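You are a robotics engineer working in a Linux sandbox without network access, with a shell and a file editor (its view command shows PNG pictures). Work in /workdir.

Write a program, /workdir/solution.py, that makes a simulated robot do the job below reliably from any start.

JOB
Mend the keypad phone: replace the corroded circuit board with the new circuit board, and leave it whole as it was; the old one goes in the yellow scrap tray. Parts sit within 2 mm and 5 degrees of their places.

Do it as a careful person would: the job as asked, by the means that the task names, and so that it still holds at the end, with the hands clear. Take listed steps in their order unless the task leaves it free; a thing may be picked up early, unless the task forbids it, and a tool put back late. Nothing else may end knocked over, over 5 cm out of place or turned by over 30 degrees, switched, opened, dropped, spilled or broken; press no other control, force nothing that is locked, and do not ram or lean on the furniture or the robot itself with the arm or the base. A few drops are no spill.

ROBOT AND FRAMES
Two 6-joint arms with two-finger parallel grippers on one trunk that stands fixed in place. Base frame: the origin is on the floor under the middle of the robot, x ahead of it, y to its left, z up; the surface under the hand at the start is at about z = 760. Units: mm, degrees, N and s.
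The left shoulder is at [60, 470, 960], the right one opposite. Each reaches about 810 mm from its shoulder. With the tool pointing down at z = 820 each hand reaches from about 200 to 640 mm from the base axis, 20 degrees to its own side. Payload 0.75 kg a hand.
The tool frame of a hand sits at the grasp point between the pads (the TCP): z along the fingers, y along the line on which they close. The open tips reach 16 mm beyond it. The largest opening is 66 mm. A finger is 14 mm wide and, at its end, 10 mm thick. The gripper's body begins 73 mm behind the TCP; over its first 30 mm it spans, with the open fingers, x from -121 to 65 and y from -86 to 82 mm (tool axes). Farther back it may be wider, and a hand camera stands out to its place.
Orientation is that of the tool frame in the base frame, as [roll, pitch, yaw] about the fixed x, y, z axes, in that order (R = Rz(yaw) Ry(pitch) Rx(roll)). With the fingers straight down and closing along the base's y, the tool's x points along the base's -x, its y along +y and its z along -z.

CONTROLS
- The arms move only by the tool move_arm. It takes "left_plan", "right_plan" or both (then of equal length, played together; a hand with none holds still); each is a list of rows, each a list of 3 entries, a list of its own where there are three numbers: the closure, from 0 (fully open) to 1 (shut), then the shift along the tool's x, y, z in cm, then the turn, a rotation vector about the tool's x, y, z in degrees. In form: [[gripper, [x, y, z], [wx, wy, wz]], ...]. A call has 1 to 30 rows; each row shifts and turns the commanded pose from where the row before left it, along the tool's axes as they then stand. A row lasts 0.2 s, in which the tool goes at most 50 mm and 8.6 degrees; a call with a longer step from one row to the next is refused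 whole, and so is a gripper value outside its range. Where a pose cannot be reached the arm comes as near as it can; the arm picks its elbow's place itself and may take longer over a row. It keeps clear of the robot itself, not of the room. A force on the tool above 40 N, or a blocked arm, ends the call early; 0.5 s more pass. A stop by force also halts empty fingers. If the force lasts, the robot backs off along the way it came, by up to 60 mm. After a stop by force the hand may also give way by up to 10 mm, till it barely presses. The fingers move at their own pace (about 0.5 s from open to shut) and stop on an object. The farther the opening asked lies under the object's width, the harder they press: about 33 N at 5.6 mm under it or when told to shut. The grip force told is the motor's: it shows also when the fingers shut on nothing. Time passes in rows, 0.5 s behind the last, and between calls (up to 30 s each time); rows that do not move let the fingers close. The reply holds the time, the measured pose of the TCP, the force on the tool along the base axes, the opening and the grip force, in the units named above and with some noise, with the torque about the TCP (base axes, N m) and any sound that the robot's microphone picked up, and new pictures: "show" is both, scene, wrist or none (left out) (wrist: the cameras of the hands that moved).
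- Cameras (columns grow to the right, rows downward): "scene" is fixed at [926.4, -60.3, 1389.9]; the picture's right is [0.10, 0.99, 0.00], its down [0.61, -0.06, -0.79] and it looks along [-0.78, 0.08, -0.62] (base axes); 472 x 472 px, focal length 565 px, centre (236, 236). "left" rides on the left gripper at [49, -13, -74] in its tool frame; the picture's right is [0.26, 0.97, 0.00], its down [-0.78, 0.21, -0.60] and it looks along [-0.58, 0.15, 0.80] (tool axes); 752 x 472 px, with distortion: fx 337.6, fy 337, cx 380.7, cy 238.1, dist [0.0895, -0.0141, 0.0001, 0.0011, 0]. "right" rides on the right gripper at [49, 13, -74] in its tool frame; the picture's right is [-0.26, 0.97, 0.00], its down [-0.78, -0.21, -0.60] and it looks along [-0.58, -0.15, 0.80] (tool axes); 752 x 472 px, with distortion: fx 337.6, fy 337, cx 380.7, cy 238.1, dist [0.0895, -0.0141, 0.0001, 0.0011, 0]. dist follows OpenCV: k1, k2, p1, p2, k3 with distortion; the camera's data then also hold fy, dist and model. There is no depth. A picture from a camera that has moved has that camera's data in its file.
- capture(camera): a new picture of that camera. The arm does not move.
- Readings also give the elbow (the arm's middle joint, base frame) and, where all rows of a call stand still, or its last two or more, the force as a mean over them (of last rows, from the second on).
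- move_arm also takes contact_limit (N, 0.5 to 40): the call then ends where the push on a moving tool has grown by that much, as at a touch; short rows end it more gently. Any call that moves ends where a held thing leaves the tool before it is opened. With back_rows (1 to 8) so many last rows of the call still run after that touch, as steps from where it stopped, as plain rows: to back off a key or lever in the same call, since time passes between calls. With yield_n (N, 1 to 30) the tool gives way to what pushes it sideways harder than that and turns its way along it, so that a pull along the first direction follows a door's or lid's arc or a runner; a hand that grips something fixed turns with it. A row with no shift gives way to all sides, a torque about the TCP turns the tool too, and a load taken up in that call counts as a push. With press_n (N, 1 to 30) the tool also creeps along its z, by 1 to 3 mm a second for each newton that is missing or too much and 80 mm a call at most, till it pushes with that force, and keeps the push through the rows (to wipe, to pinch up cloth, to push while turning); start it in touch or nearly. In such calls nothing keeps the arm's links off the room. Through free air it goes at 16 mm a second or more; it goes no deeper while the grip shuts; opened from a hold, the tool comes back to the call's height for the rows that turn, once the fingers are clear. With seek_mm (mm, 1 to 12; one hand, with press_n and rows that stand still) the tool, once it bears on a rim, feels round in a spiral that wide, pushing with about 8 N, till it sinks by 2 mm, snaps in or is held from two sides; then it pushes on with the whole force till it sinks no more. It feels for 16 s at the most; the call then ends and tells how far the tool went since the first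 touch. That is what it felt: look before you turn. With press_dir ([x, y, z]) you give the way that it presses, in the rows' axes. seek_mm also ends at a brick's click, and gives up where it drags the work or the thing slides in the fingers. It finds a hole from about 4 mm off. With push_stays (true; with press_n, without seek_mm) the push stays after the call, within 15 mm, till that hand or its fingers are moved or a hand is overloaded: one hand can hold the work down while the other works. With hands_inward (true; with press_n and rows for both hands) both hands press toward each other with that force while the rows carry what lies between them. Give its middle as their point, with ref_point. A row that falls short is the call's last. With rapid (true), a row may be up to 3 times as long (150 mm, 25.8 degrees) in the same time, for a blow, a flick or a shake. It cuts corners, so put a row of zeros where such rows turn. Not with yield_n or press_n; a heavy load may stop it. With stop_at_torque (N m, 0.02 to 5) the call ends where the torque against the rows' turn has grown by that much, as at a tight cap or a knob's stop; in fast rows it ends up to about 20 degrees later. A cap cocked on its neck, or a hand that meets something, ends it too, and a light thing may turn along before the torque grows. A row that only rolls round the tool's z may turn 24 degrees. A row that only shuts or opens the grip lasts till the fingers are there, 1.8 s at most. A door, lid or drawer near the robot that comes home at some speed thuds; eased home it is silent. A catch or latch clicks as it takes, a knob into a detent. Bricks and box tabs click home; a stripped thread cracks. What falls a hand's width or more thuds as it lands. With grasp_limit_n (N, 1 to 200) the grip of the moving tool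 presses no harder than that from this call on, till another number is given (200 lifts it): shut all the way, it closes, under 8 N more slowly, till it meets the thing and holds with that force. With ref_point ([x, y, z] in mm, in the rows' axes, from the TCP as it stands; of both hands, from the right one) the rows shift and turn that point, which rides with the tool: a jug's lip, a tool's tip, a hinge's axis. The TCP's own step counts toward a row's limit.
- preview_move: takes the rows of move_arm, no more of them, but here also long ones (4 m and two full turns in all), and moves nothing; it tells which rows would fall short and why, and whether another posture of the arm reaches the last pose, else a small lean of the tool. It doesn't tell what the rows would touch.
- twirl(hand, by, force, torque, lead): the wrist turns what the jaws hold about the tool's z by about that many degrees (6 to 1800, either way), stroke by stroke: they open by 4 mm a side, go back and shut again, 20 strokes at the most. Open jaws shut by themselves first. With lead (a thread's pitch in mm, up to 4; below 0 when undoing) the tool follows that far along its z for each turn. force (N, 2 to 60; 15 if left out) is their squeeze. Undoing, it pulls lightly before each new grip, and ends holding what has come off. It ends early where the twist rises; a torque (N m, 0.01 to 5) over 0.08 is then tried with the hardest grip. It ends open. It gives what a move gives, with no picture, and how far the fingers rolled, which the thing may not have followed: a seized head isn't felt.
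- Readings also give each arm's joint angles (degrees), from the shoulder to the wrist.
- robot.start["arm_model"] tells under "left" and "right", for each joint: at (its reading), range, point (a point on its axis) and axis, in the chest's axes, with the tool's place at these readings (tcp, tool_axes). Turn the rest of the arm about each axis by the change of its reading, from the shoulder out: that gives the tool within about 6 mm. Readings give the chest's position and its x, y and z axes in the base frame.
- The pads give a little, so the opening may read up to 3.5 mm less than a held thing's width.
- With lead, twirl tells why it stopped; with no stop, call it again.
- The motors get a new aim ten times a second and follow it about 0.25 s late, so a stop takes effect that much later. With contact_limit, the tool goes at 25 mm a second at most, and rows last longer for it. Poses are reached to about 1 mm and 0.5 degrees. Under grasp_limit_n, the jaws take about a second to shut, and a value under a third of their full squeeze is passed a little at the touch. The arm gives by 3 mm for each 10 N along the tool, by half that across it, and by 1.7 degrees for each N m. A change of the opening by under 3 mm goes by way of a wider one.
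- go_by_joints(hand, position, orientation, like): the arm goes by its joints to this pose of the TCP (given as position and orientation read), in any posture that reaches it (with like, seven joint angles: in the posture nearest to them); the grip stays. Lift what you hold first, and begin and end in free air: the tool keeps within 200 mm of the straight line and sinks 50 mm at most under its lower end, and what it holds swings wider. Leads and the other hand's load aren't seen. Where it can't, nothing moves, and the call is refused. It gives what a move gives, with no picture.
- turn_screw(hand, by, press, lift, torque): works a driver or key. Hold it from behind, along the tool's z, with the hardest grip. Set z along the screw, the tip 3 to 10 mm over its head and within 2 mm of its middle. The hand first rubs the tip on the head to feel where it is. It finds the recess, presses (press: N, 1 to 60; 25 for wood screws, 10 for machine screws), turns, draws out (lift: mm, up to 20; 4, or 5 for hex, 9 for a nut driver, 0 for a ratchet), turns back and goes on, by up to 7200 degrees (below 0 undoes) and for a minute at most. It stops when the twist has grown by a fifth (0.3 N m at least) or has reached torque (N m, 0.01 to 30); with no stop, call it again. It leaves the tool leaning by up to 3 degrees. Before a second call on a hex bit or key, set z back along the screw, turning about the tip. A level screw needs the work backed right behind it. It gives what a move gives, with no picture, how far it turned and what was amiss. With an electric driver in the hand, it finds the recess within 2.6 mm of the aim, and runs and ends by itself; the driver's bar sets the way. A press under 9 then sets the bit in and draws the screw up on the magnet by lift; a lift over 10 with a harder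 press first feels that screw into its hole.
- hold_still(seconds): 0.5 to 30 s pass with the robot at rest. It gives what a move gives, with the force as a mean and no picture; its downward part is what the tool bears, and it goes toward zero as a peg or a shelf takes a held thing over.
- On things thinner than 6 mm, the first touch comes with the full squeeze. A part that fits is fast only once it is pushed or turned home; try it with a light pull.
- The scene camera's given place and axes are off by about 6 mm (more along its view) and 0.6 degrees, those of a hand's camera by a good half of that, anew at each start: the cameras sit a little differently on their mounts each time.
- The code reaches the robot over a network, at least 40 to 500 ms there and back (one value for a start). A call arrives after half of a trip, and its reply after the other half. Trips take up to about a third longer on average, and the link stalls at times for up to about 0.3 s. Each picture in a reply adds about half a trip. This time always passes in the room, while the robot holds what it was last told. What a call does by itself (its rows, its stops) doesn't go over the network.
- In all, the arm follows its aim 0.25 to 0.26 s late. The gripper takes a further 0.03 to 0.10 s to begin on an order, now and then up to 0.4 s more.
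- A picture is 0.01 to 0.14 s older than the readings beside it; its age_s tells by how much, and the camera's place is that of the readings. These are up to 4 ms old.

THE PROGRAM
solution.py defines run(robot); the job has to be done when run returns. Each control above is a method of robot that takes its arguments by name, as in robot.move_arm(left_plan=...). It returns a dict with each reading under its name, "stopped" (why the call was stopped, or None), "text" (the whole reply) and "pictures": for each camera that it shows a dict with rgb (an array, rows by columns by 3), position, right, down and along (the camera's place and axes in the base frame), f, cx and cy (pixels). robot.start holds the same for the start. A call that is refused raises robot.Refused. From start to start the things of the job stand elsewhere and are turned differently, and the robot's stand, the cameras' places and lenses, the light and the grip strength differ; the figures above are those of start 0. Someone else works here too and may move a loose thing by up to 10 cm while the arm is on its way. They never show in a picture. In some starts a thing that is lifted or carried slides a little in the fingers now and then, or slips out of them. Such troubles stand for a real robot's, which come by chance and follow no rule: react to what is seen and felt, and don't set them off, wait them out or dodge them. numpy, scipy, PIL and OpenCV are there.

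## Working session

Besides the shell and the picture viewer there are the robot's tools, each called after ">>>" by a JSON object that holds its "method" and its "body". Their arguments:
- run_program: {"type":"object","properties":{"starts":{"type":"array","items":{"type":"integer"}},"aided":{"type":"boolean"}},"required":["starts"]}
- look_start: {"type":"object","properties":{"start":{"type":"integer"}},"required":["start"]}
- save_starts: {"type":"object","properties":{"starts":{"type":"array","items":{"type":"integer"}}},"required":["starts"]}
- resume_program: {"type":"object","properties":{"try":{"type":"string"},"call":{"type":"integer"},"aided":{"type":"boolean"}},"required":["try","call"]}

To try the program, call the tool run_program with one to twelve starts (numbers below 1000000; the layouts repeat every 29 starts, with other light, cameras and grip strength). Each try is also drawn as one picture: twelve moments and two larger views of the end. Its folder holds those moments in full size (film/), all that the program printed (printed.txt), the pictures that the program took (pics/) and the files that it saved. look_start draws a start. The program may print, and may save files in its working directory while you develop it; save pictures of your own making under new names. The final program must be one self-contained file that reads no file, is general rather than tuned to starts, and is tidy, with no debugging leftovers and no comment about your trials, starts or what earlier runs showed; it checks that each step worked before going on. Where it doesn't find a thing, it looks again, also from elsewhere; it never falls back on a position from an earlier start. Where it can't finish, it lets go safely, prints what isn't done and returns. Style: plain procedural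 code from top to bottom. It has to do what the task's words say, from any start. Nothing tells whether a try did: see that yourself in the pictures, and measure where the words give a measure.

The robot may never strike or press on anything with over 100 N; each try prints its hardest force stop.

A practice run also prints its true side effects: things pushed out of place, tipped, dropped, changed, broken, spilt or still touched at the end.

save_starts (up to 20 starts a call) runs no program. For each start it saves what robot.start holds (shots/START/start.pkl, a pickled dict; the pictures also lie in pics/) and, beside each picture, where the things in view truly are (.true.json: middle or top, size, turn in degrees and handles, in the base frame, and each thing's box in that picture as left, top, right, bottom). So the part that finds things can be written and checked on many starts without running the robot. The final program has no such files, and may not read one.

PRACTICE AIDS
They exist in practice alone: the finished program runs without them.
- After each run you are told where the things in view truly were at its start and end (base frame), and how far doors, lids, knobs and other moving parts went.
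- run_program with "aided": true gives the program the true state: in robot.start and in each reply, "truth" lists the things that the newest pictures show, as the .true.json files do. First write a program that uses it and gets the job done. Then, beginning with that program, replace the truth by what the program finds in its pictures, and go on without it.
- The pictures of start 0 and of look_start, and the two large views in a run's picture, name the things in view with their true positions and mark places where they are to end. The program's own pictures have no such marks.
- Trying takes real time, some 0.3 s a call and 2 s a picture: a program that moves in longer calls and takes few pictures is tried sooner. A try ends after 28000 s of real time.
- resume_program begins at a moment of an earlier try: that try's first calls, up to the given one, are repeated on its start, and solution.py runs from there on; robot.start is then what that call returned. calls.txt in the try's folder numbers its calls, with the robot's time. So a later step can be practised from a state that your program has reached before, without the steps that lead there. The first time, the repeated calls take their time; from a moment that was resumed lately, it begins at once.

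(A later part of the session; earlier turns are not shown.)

View /workdir/runs/054_start198/film.png

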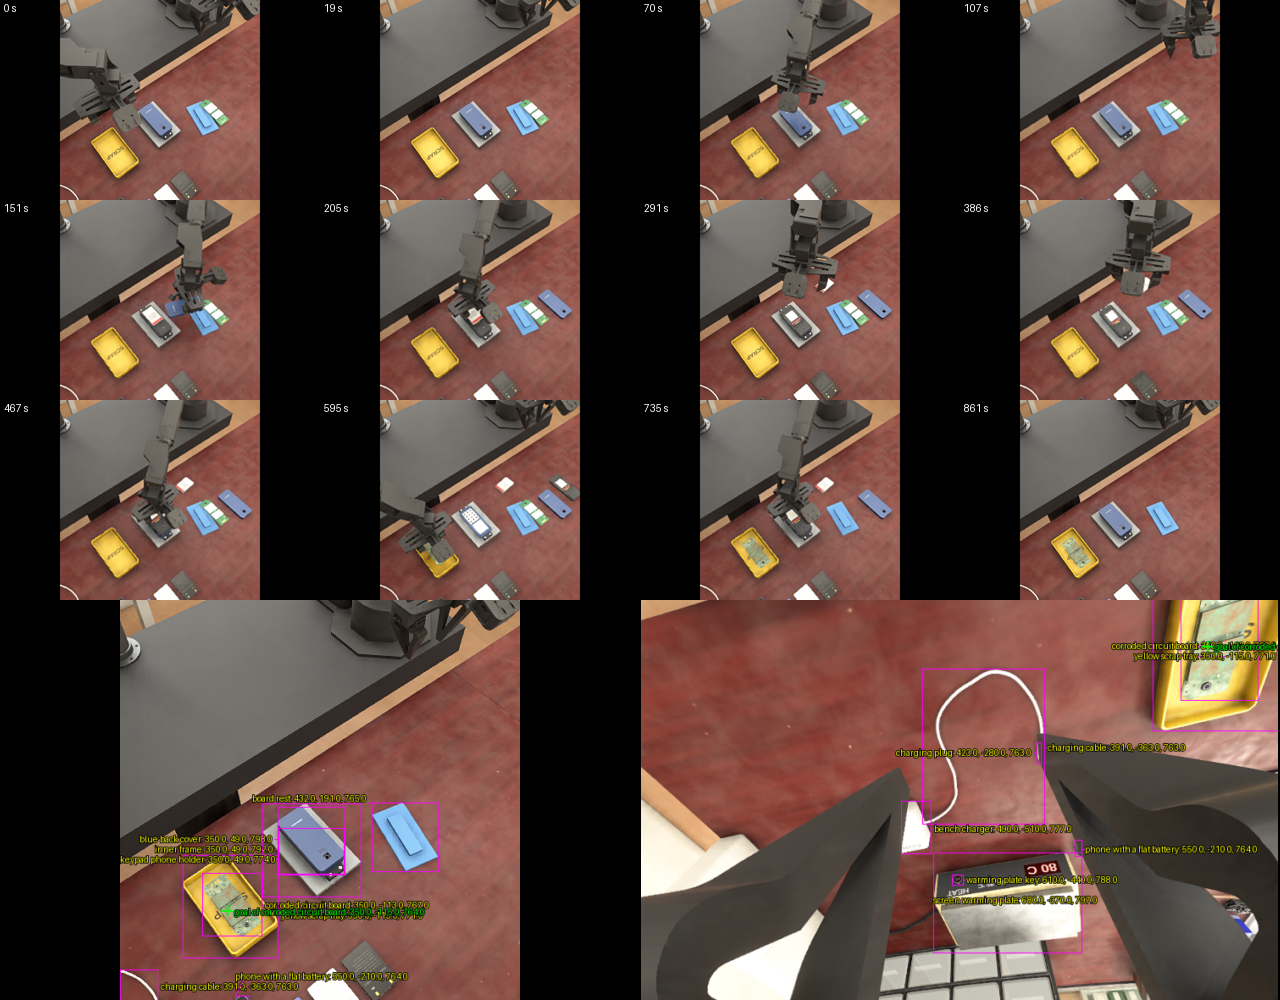

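```bash
cd /workdir && ls runs/054_start198 runs/054_start198/film && ls runs/054_start198/pics | tail -5 && cat tmp/snd.sh && sed -n 1,12p runs/054_start198/calls.txt | cut -c1-260; cat tmp/m.py
```

```text
runs/054_start198:
calls.txt
film
film.png
pics
printed.txt
solution.py

runs/054_start198/film:
00_0s.png
01_19s.png
02_70s.png
03_107s.png
04_151s.png
05_205s.png
06_291s.png
07_386s.png
08_467s.png
09_595s.png
10_735s.png
11_861s.png
229_left.png
233_left.json
233_left.png
235_right.json
235_right.png
for d in /workdir/runs/$1_start*; do echo -n "$(basename $d): "; grep -E "heard|PLAN|!!!|slid" $d/trace.txt | sed -E 's/PLAN (.)[a-z]* ?(board)? (.)[a-z]* (.).*(direct|table).*/\1\3\4/; s/ *heard: //; s/ [0-9]+$//; s/.*left the tool.*/SLIP/; s/.*slid.*/SLIDE/; s/!!! The phone is mended.*/OK/; s/!!! (.*)/[\1]/' | tr '\n' ' '; grep check $d/trace.txt | tail -1 | sed -E 's/.*cover ([0-9.]+ \[.*)/\1/'; done | cut -c1-330
1 2.3 s move_arm
2 3.8 s move_arm
3 6.8 s move_arm
4 8.6 s move_arm
5 13.2 s move_arm
6 14.6 s move_arm
7 16.6 s move_arm
8 18.6 s move_arm
9 19.2 s capture
10 26.8 s capture
11 31.7 s capture
12 41.5 s move_arm
import cv2,numpy as np,sys,glob
run=sys.argv[1]; ims=[]
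for k in sys.argv[2:]:
    im=cv2.imread(glob.glob('/workdir/runs/%s/pics/%03d_*.png'%(run,int(k)))[0]); im=cv2.copyMakeBorder(im,0,0,0,752-im.shape[1],cv2.BORDER_CONSTANT)
    im=cv2.resize(im,(500,314),interpolation=cv2.INTER_AREA); cv2.putText(im,k,(5,20),0,.6,(0,255,255),2); ims.append(im)
while len(ims)%3: ims.append(ims[0]*0)
cv2.imwrite('/workdir/tmp/a.png',np.vstack([np.hstack(ims[i:i+3]) for i in range(0,len(ims),3)]))
```

```bash
cd /workdir && cat > tmp/fin.py <<'E'
import cv2,numpy as np,glob,sys,os
runs=sorted(glob.glob('/workdir/runs/%s_start*'%sys.argv[1]))
rows=[]
for d in runs:
    ps=sorted(p for p in glob.glob(d+'/pics/*.png') if 'scene' not in p)
    ims=[cv2.imread(p) for p in ps]
    def share(im,f):
        b,g,r=[im[...,k].astype(int) for k in range(3)]; return f(r,g,b).mean()
    green=np.array([share(i,lambda r,g,b:(g>r+35)&(g>b+20)) for i in ims])
    n=len(ims)
    # last picture with much green = board in seat, then pictures on from there
    k=[i for i in range(n) if green[i]>0.45*green[n//2:].max()][-1]
    white=np.array([share(i,lambda r,g,b:(np.minimum(np.minimum(r,g),b)>175)) for i in ims])
    picks=[k, n-17, n-12, n-3]
    row=[]
    for i in picks:
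        im=cv2.resize(ims[i],(300,188),interpolation=cv2.INTER_AREA); cv2.putText(im,d[-3:]+':'+os.path.basename(ps[i])[:3],(4,16),0,.5,(0,255,255),2); row.append(im)
    end=cv2.imread(sorted(glob.glob(d+'/film/*.png'))[-1]); end=cv2.resize(end,(188,188),interpolation=cv2.INTER_AREA)
    rows.append(np.hstack(row+[end]))
cv2.imwrite('/workdir/tmp/f1.png',np.vstack(rows[:6])); cv2.imwrite('/workdir/tmp/f2.png',np.vstack(rows[6:]))
E
python tmp/fin.py 054; cmp solution.py runs/054_start198/solution.py && echo same
```

```text
same
```

View /workdir/tmp/f1.png

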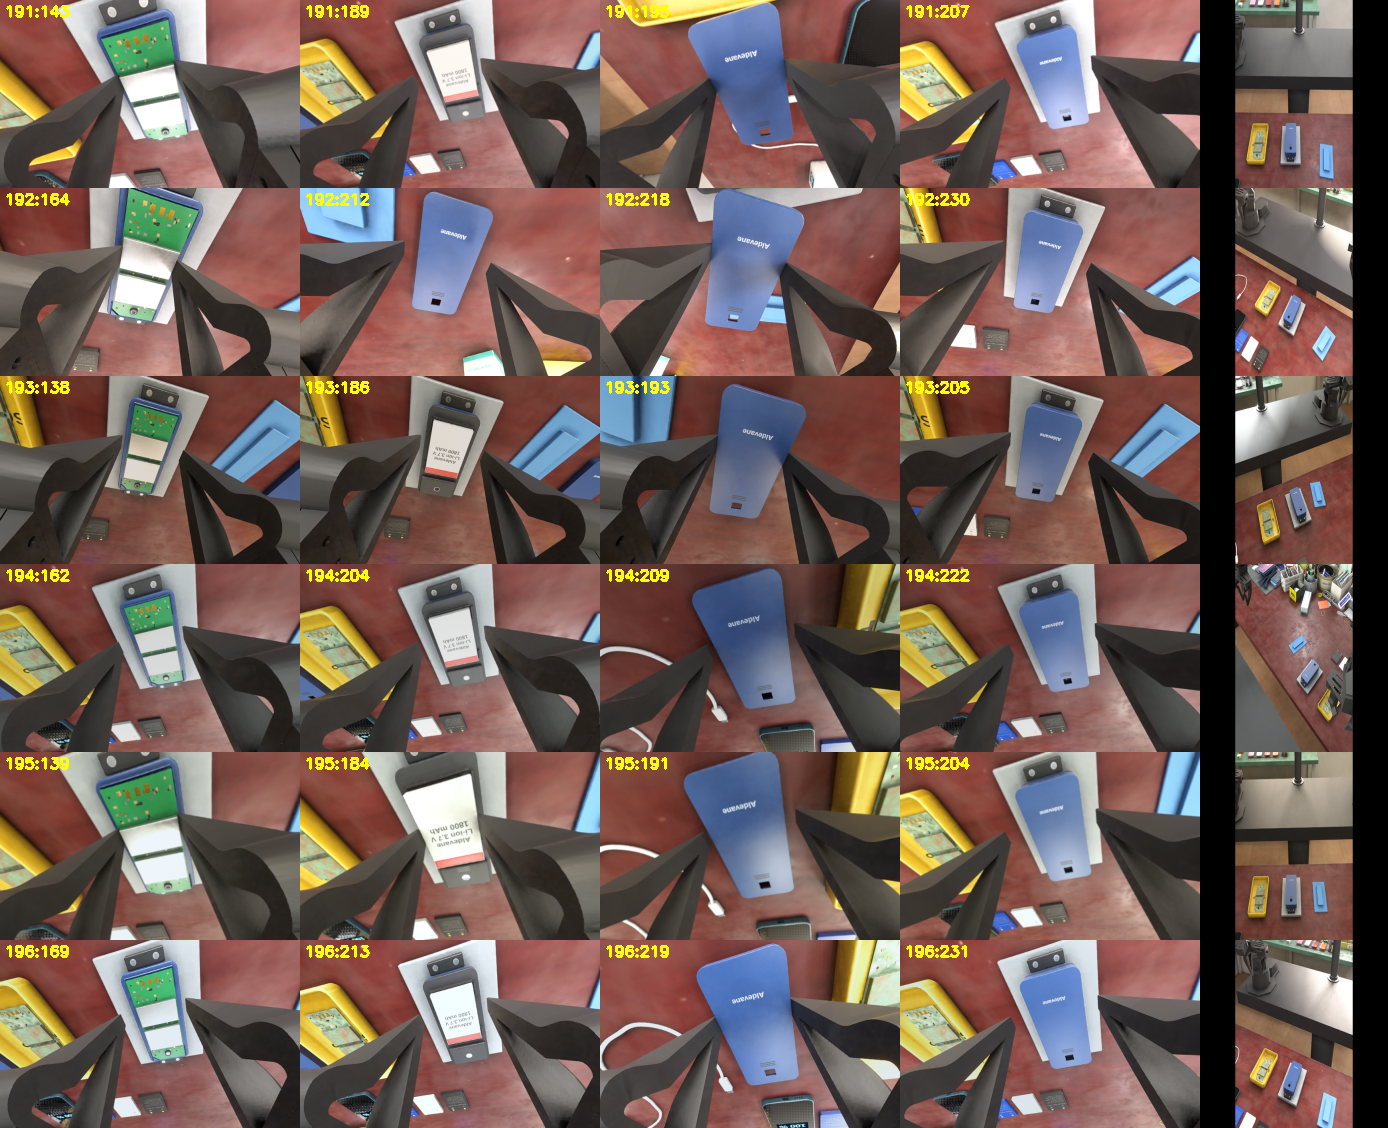

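View /workdir/tmp/f2.png

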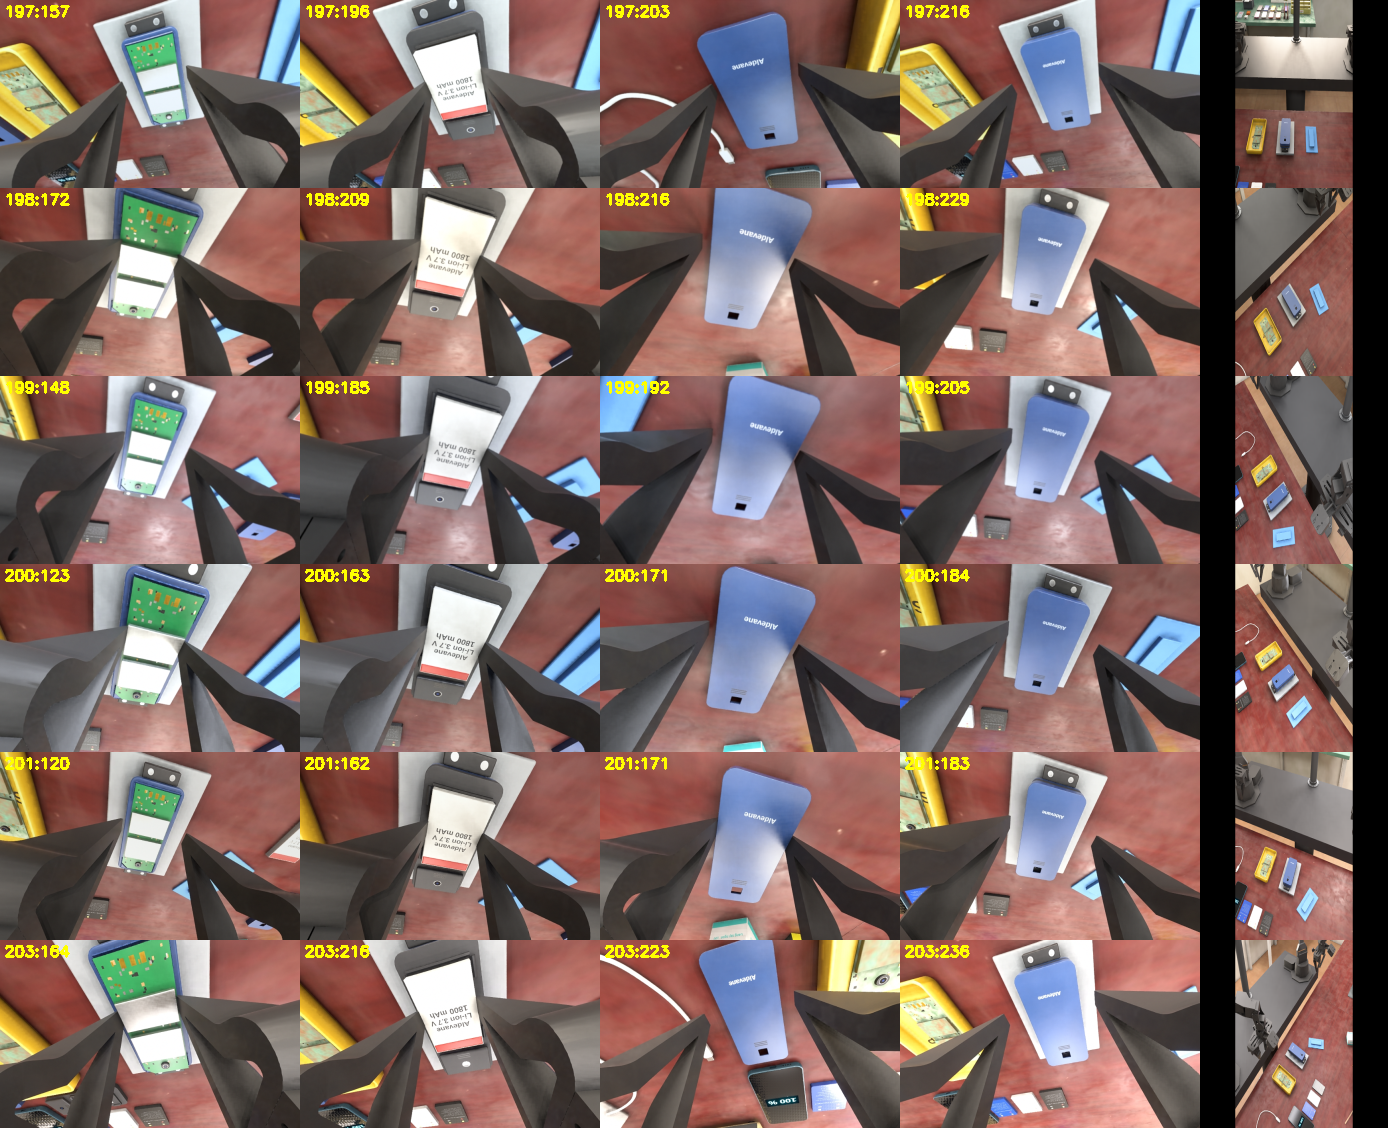

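```bash
cd /workdir && ls runs/054_start192/pics/*.png | sed -E 's/.*\/([0-9]+)_.*/\1/' | awk '$1>=196 && $1<=212' | tail -9 | xargs python tmp/m.py 054_start192; grep -c "left the tool" runs/054_start*/printed.txt; grep -nE "^import|^from" solution.py; cmp solution.py final_v4.py && echo final-in-place
```

```text
runs/054_start191/printed.txt:0
runs/054_start192/printed.txt:0
runs/054_start193/printed.txt:0
runs/054_start194/printed.txt:0
runs/054_start195/printed.txt:1
runs/054_start196/printed.txt:2
runs/054_start197/printed.txt:0
runs/054_start198/printed.txt:2
runs/054_start199/printed.txt:0
runs/054_start200/printed.txt:0
runs/054_start201/printed.txt:0
runs/054_start203/printed.txt:3
8:from itertools import product
10:import cv2
11:import numpy as np
12:from numpy.linalg import inv, norm
13:from scipy.ndimage import gaussian_filter1d, maximum_filter, maximum_filter1d
14:from scipy.spatial import ConvexHull
final-in-place
```

View /workdir/tmp/a.png

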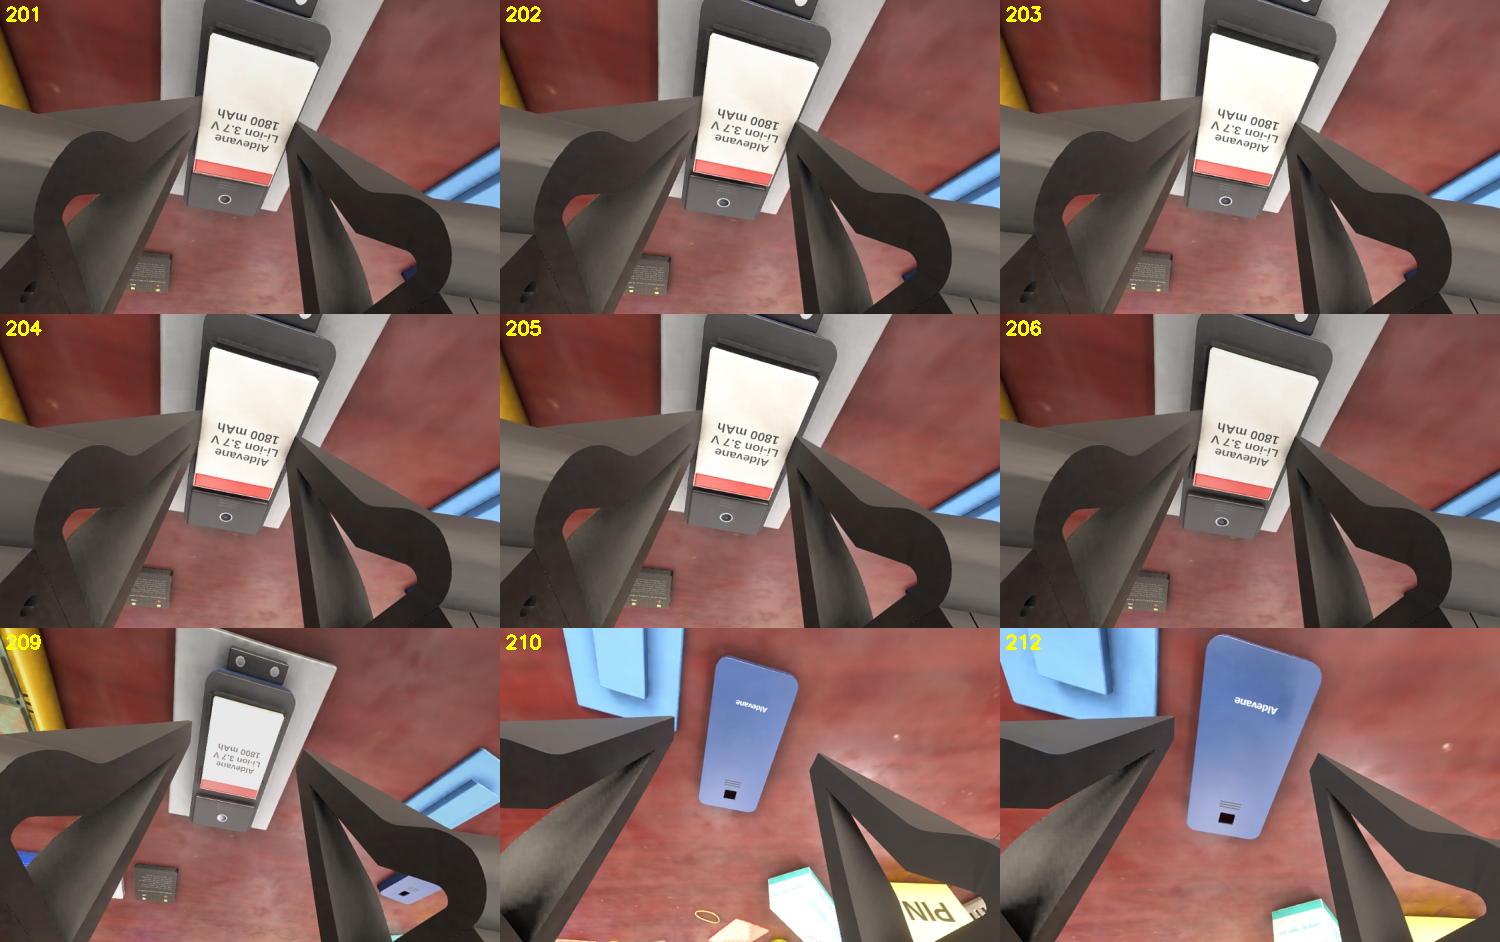

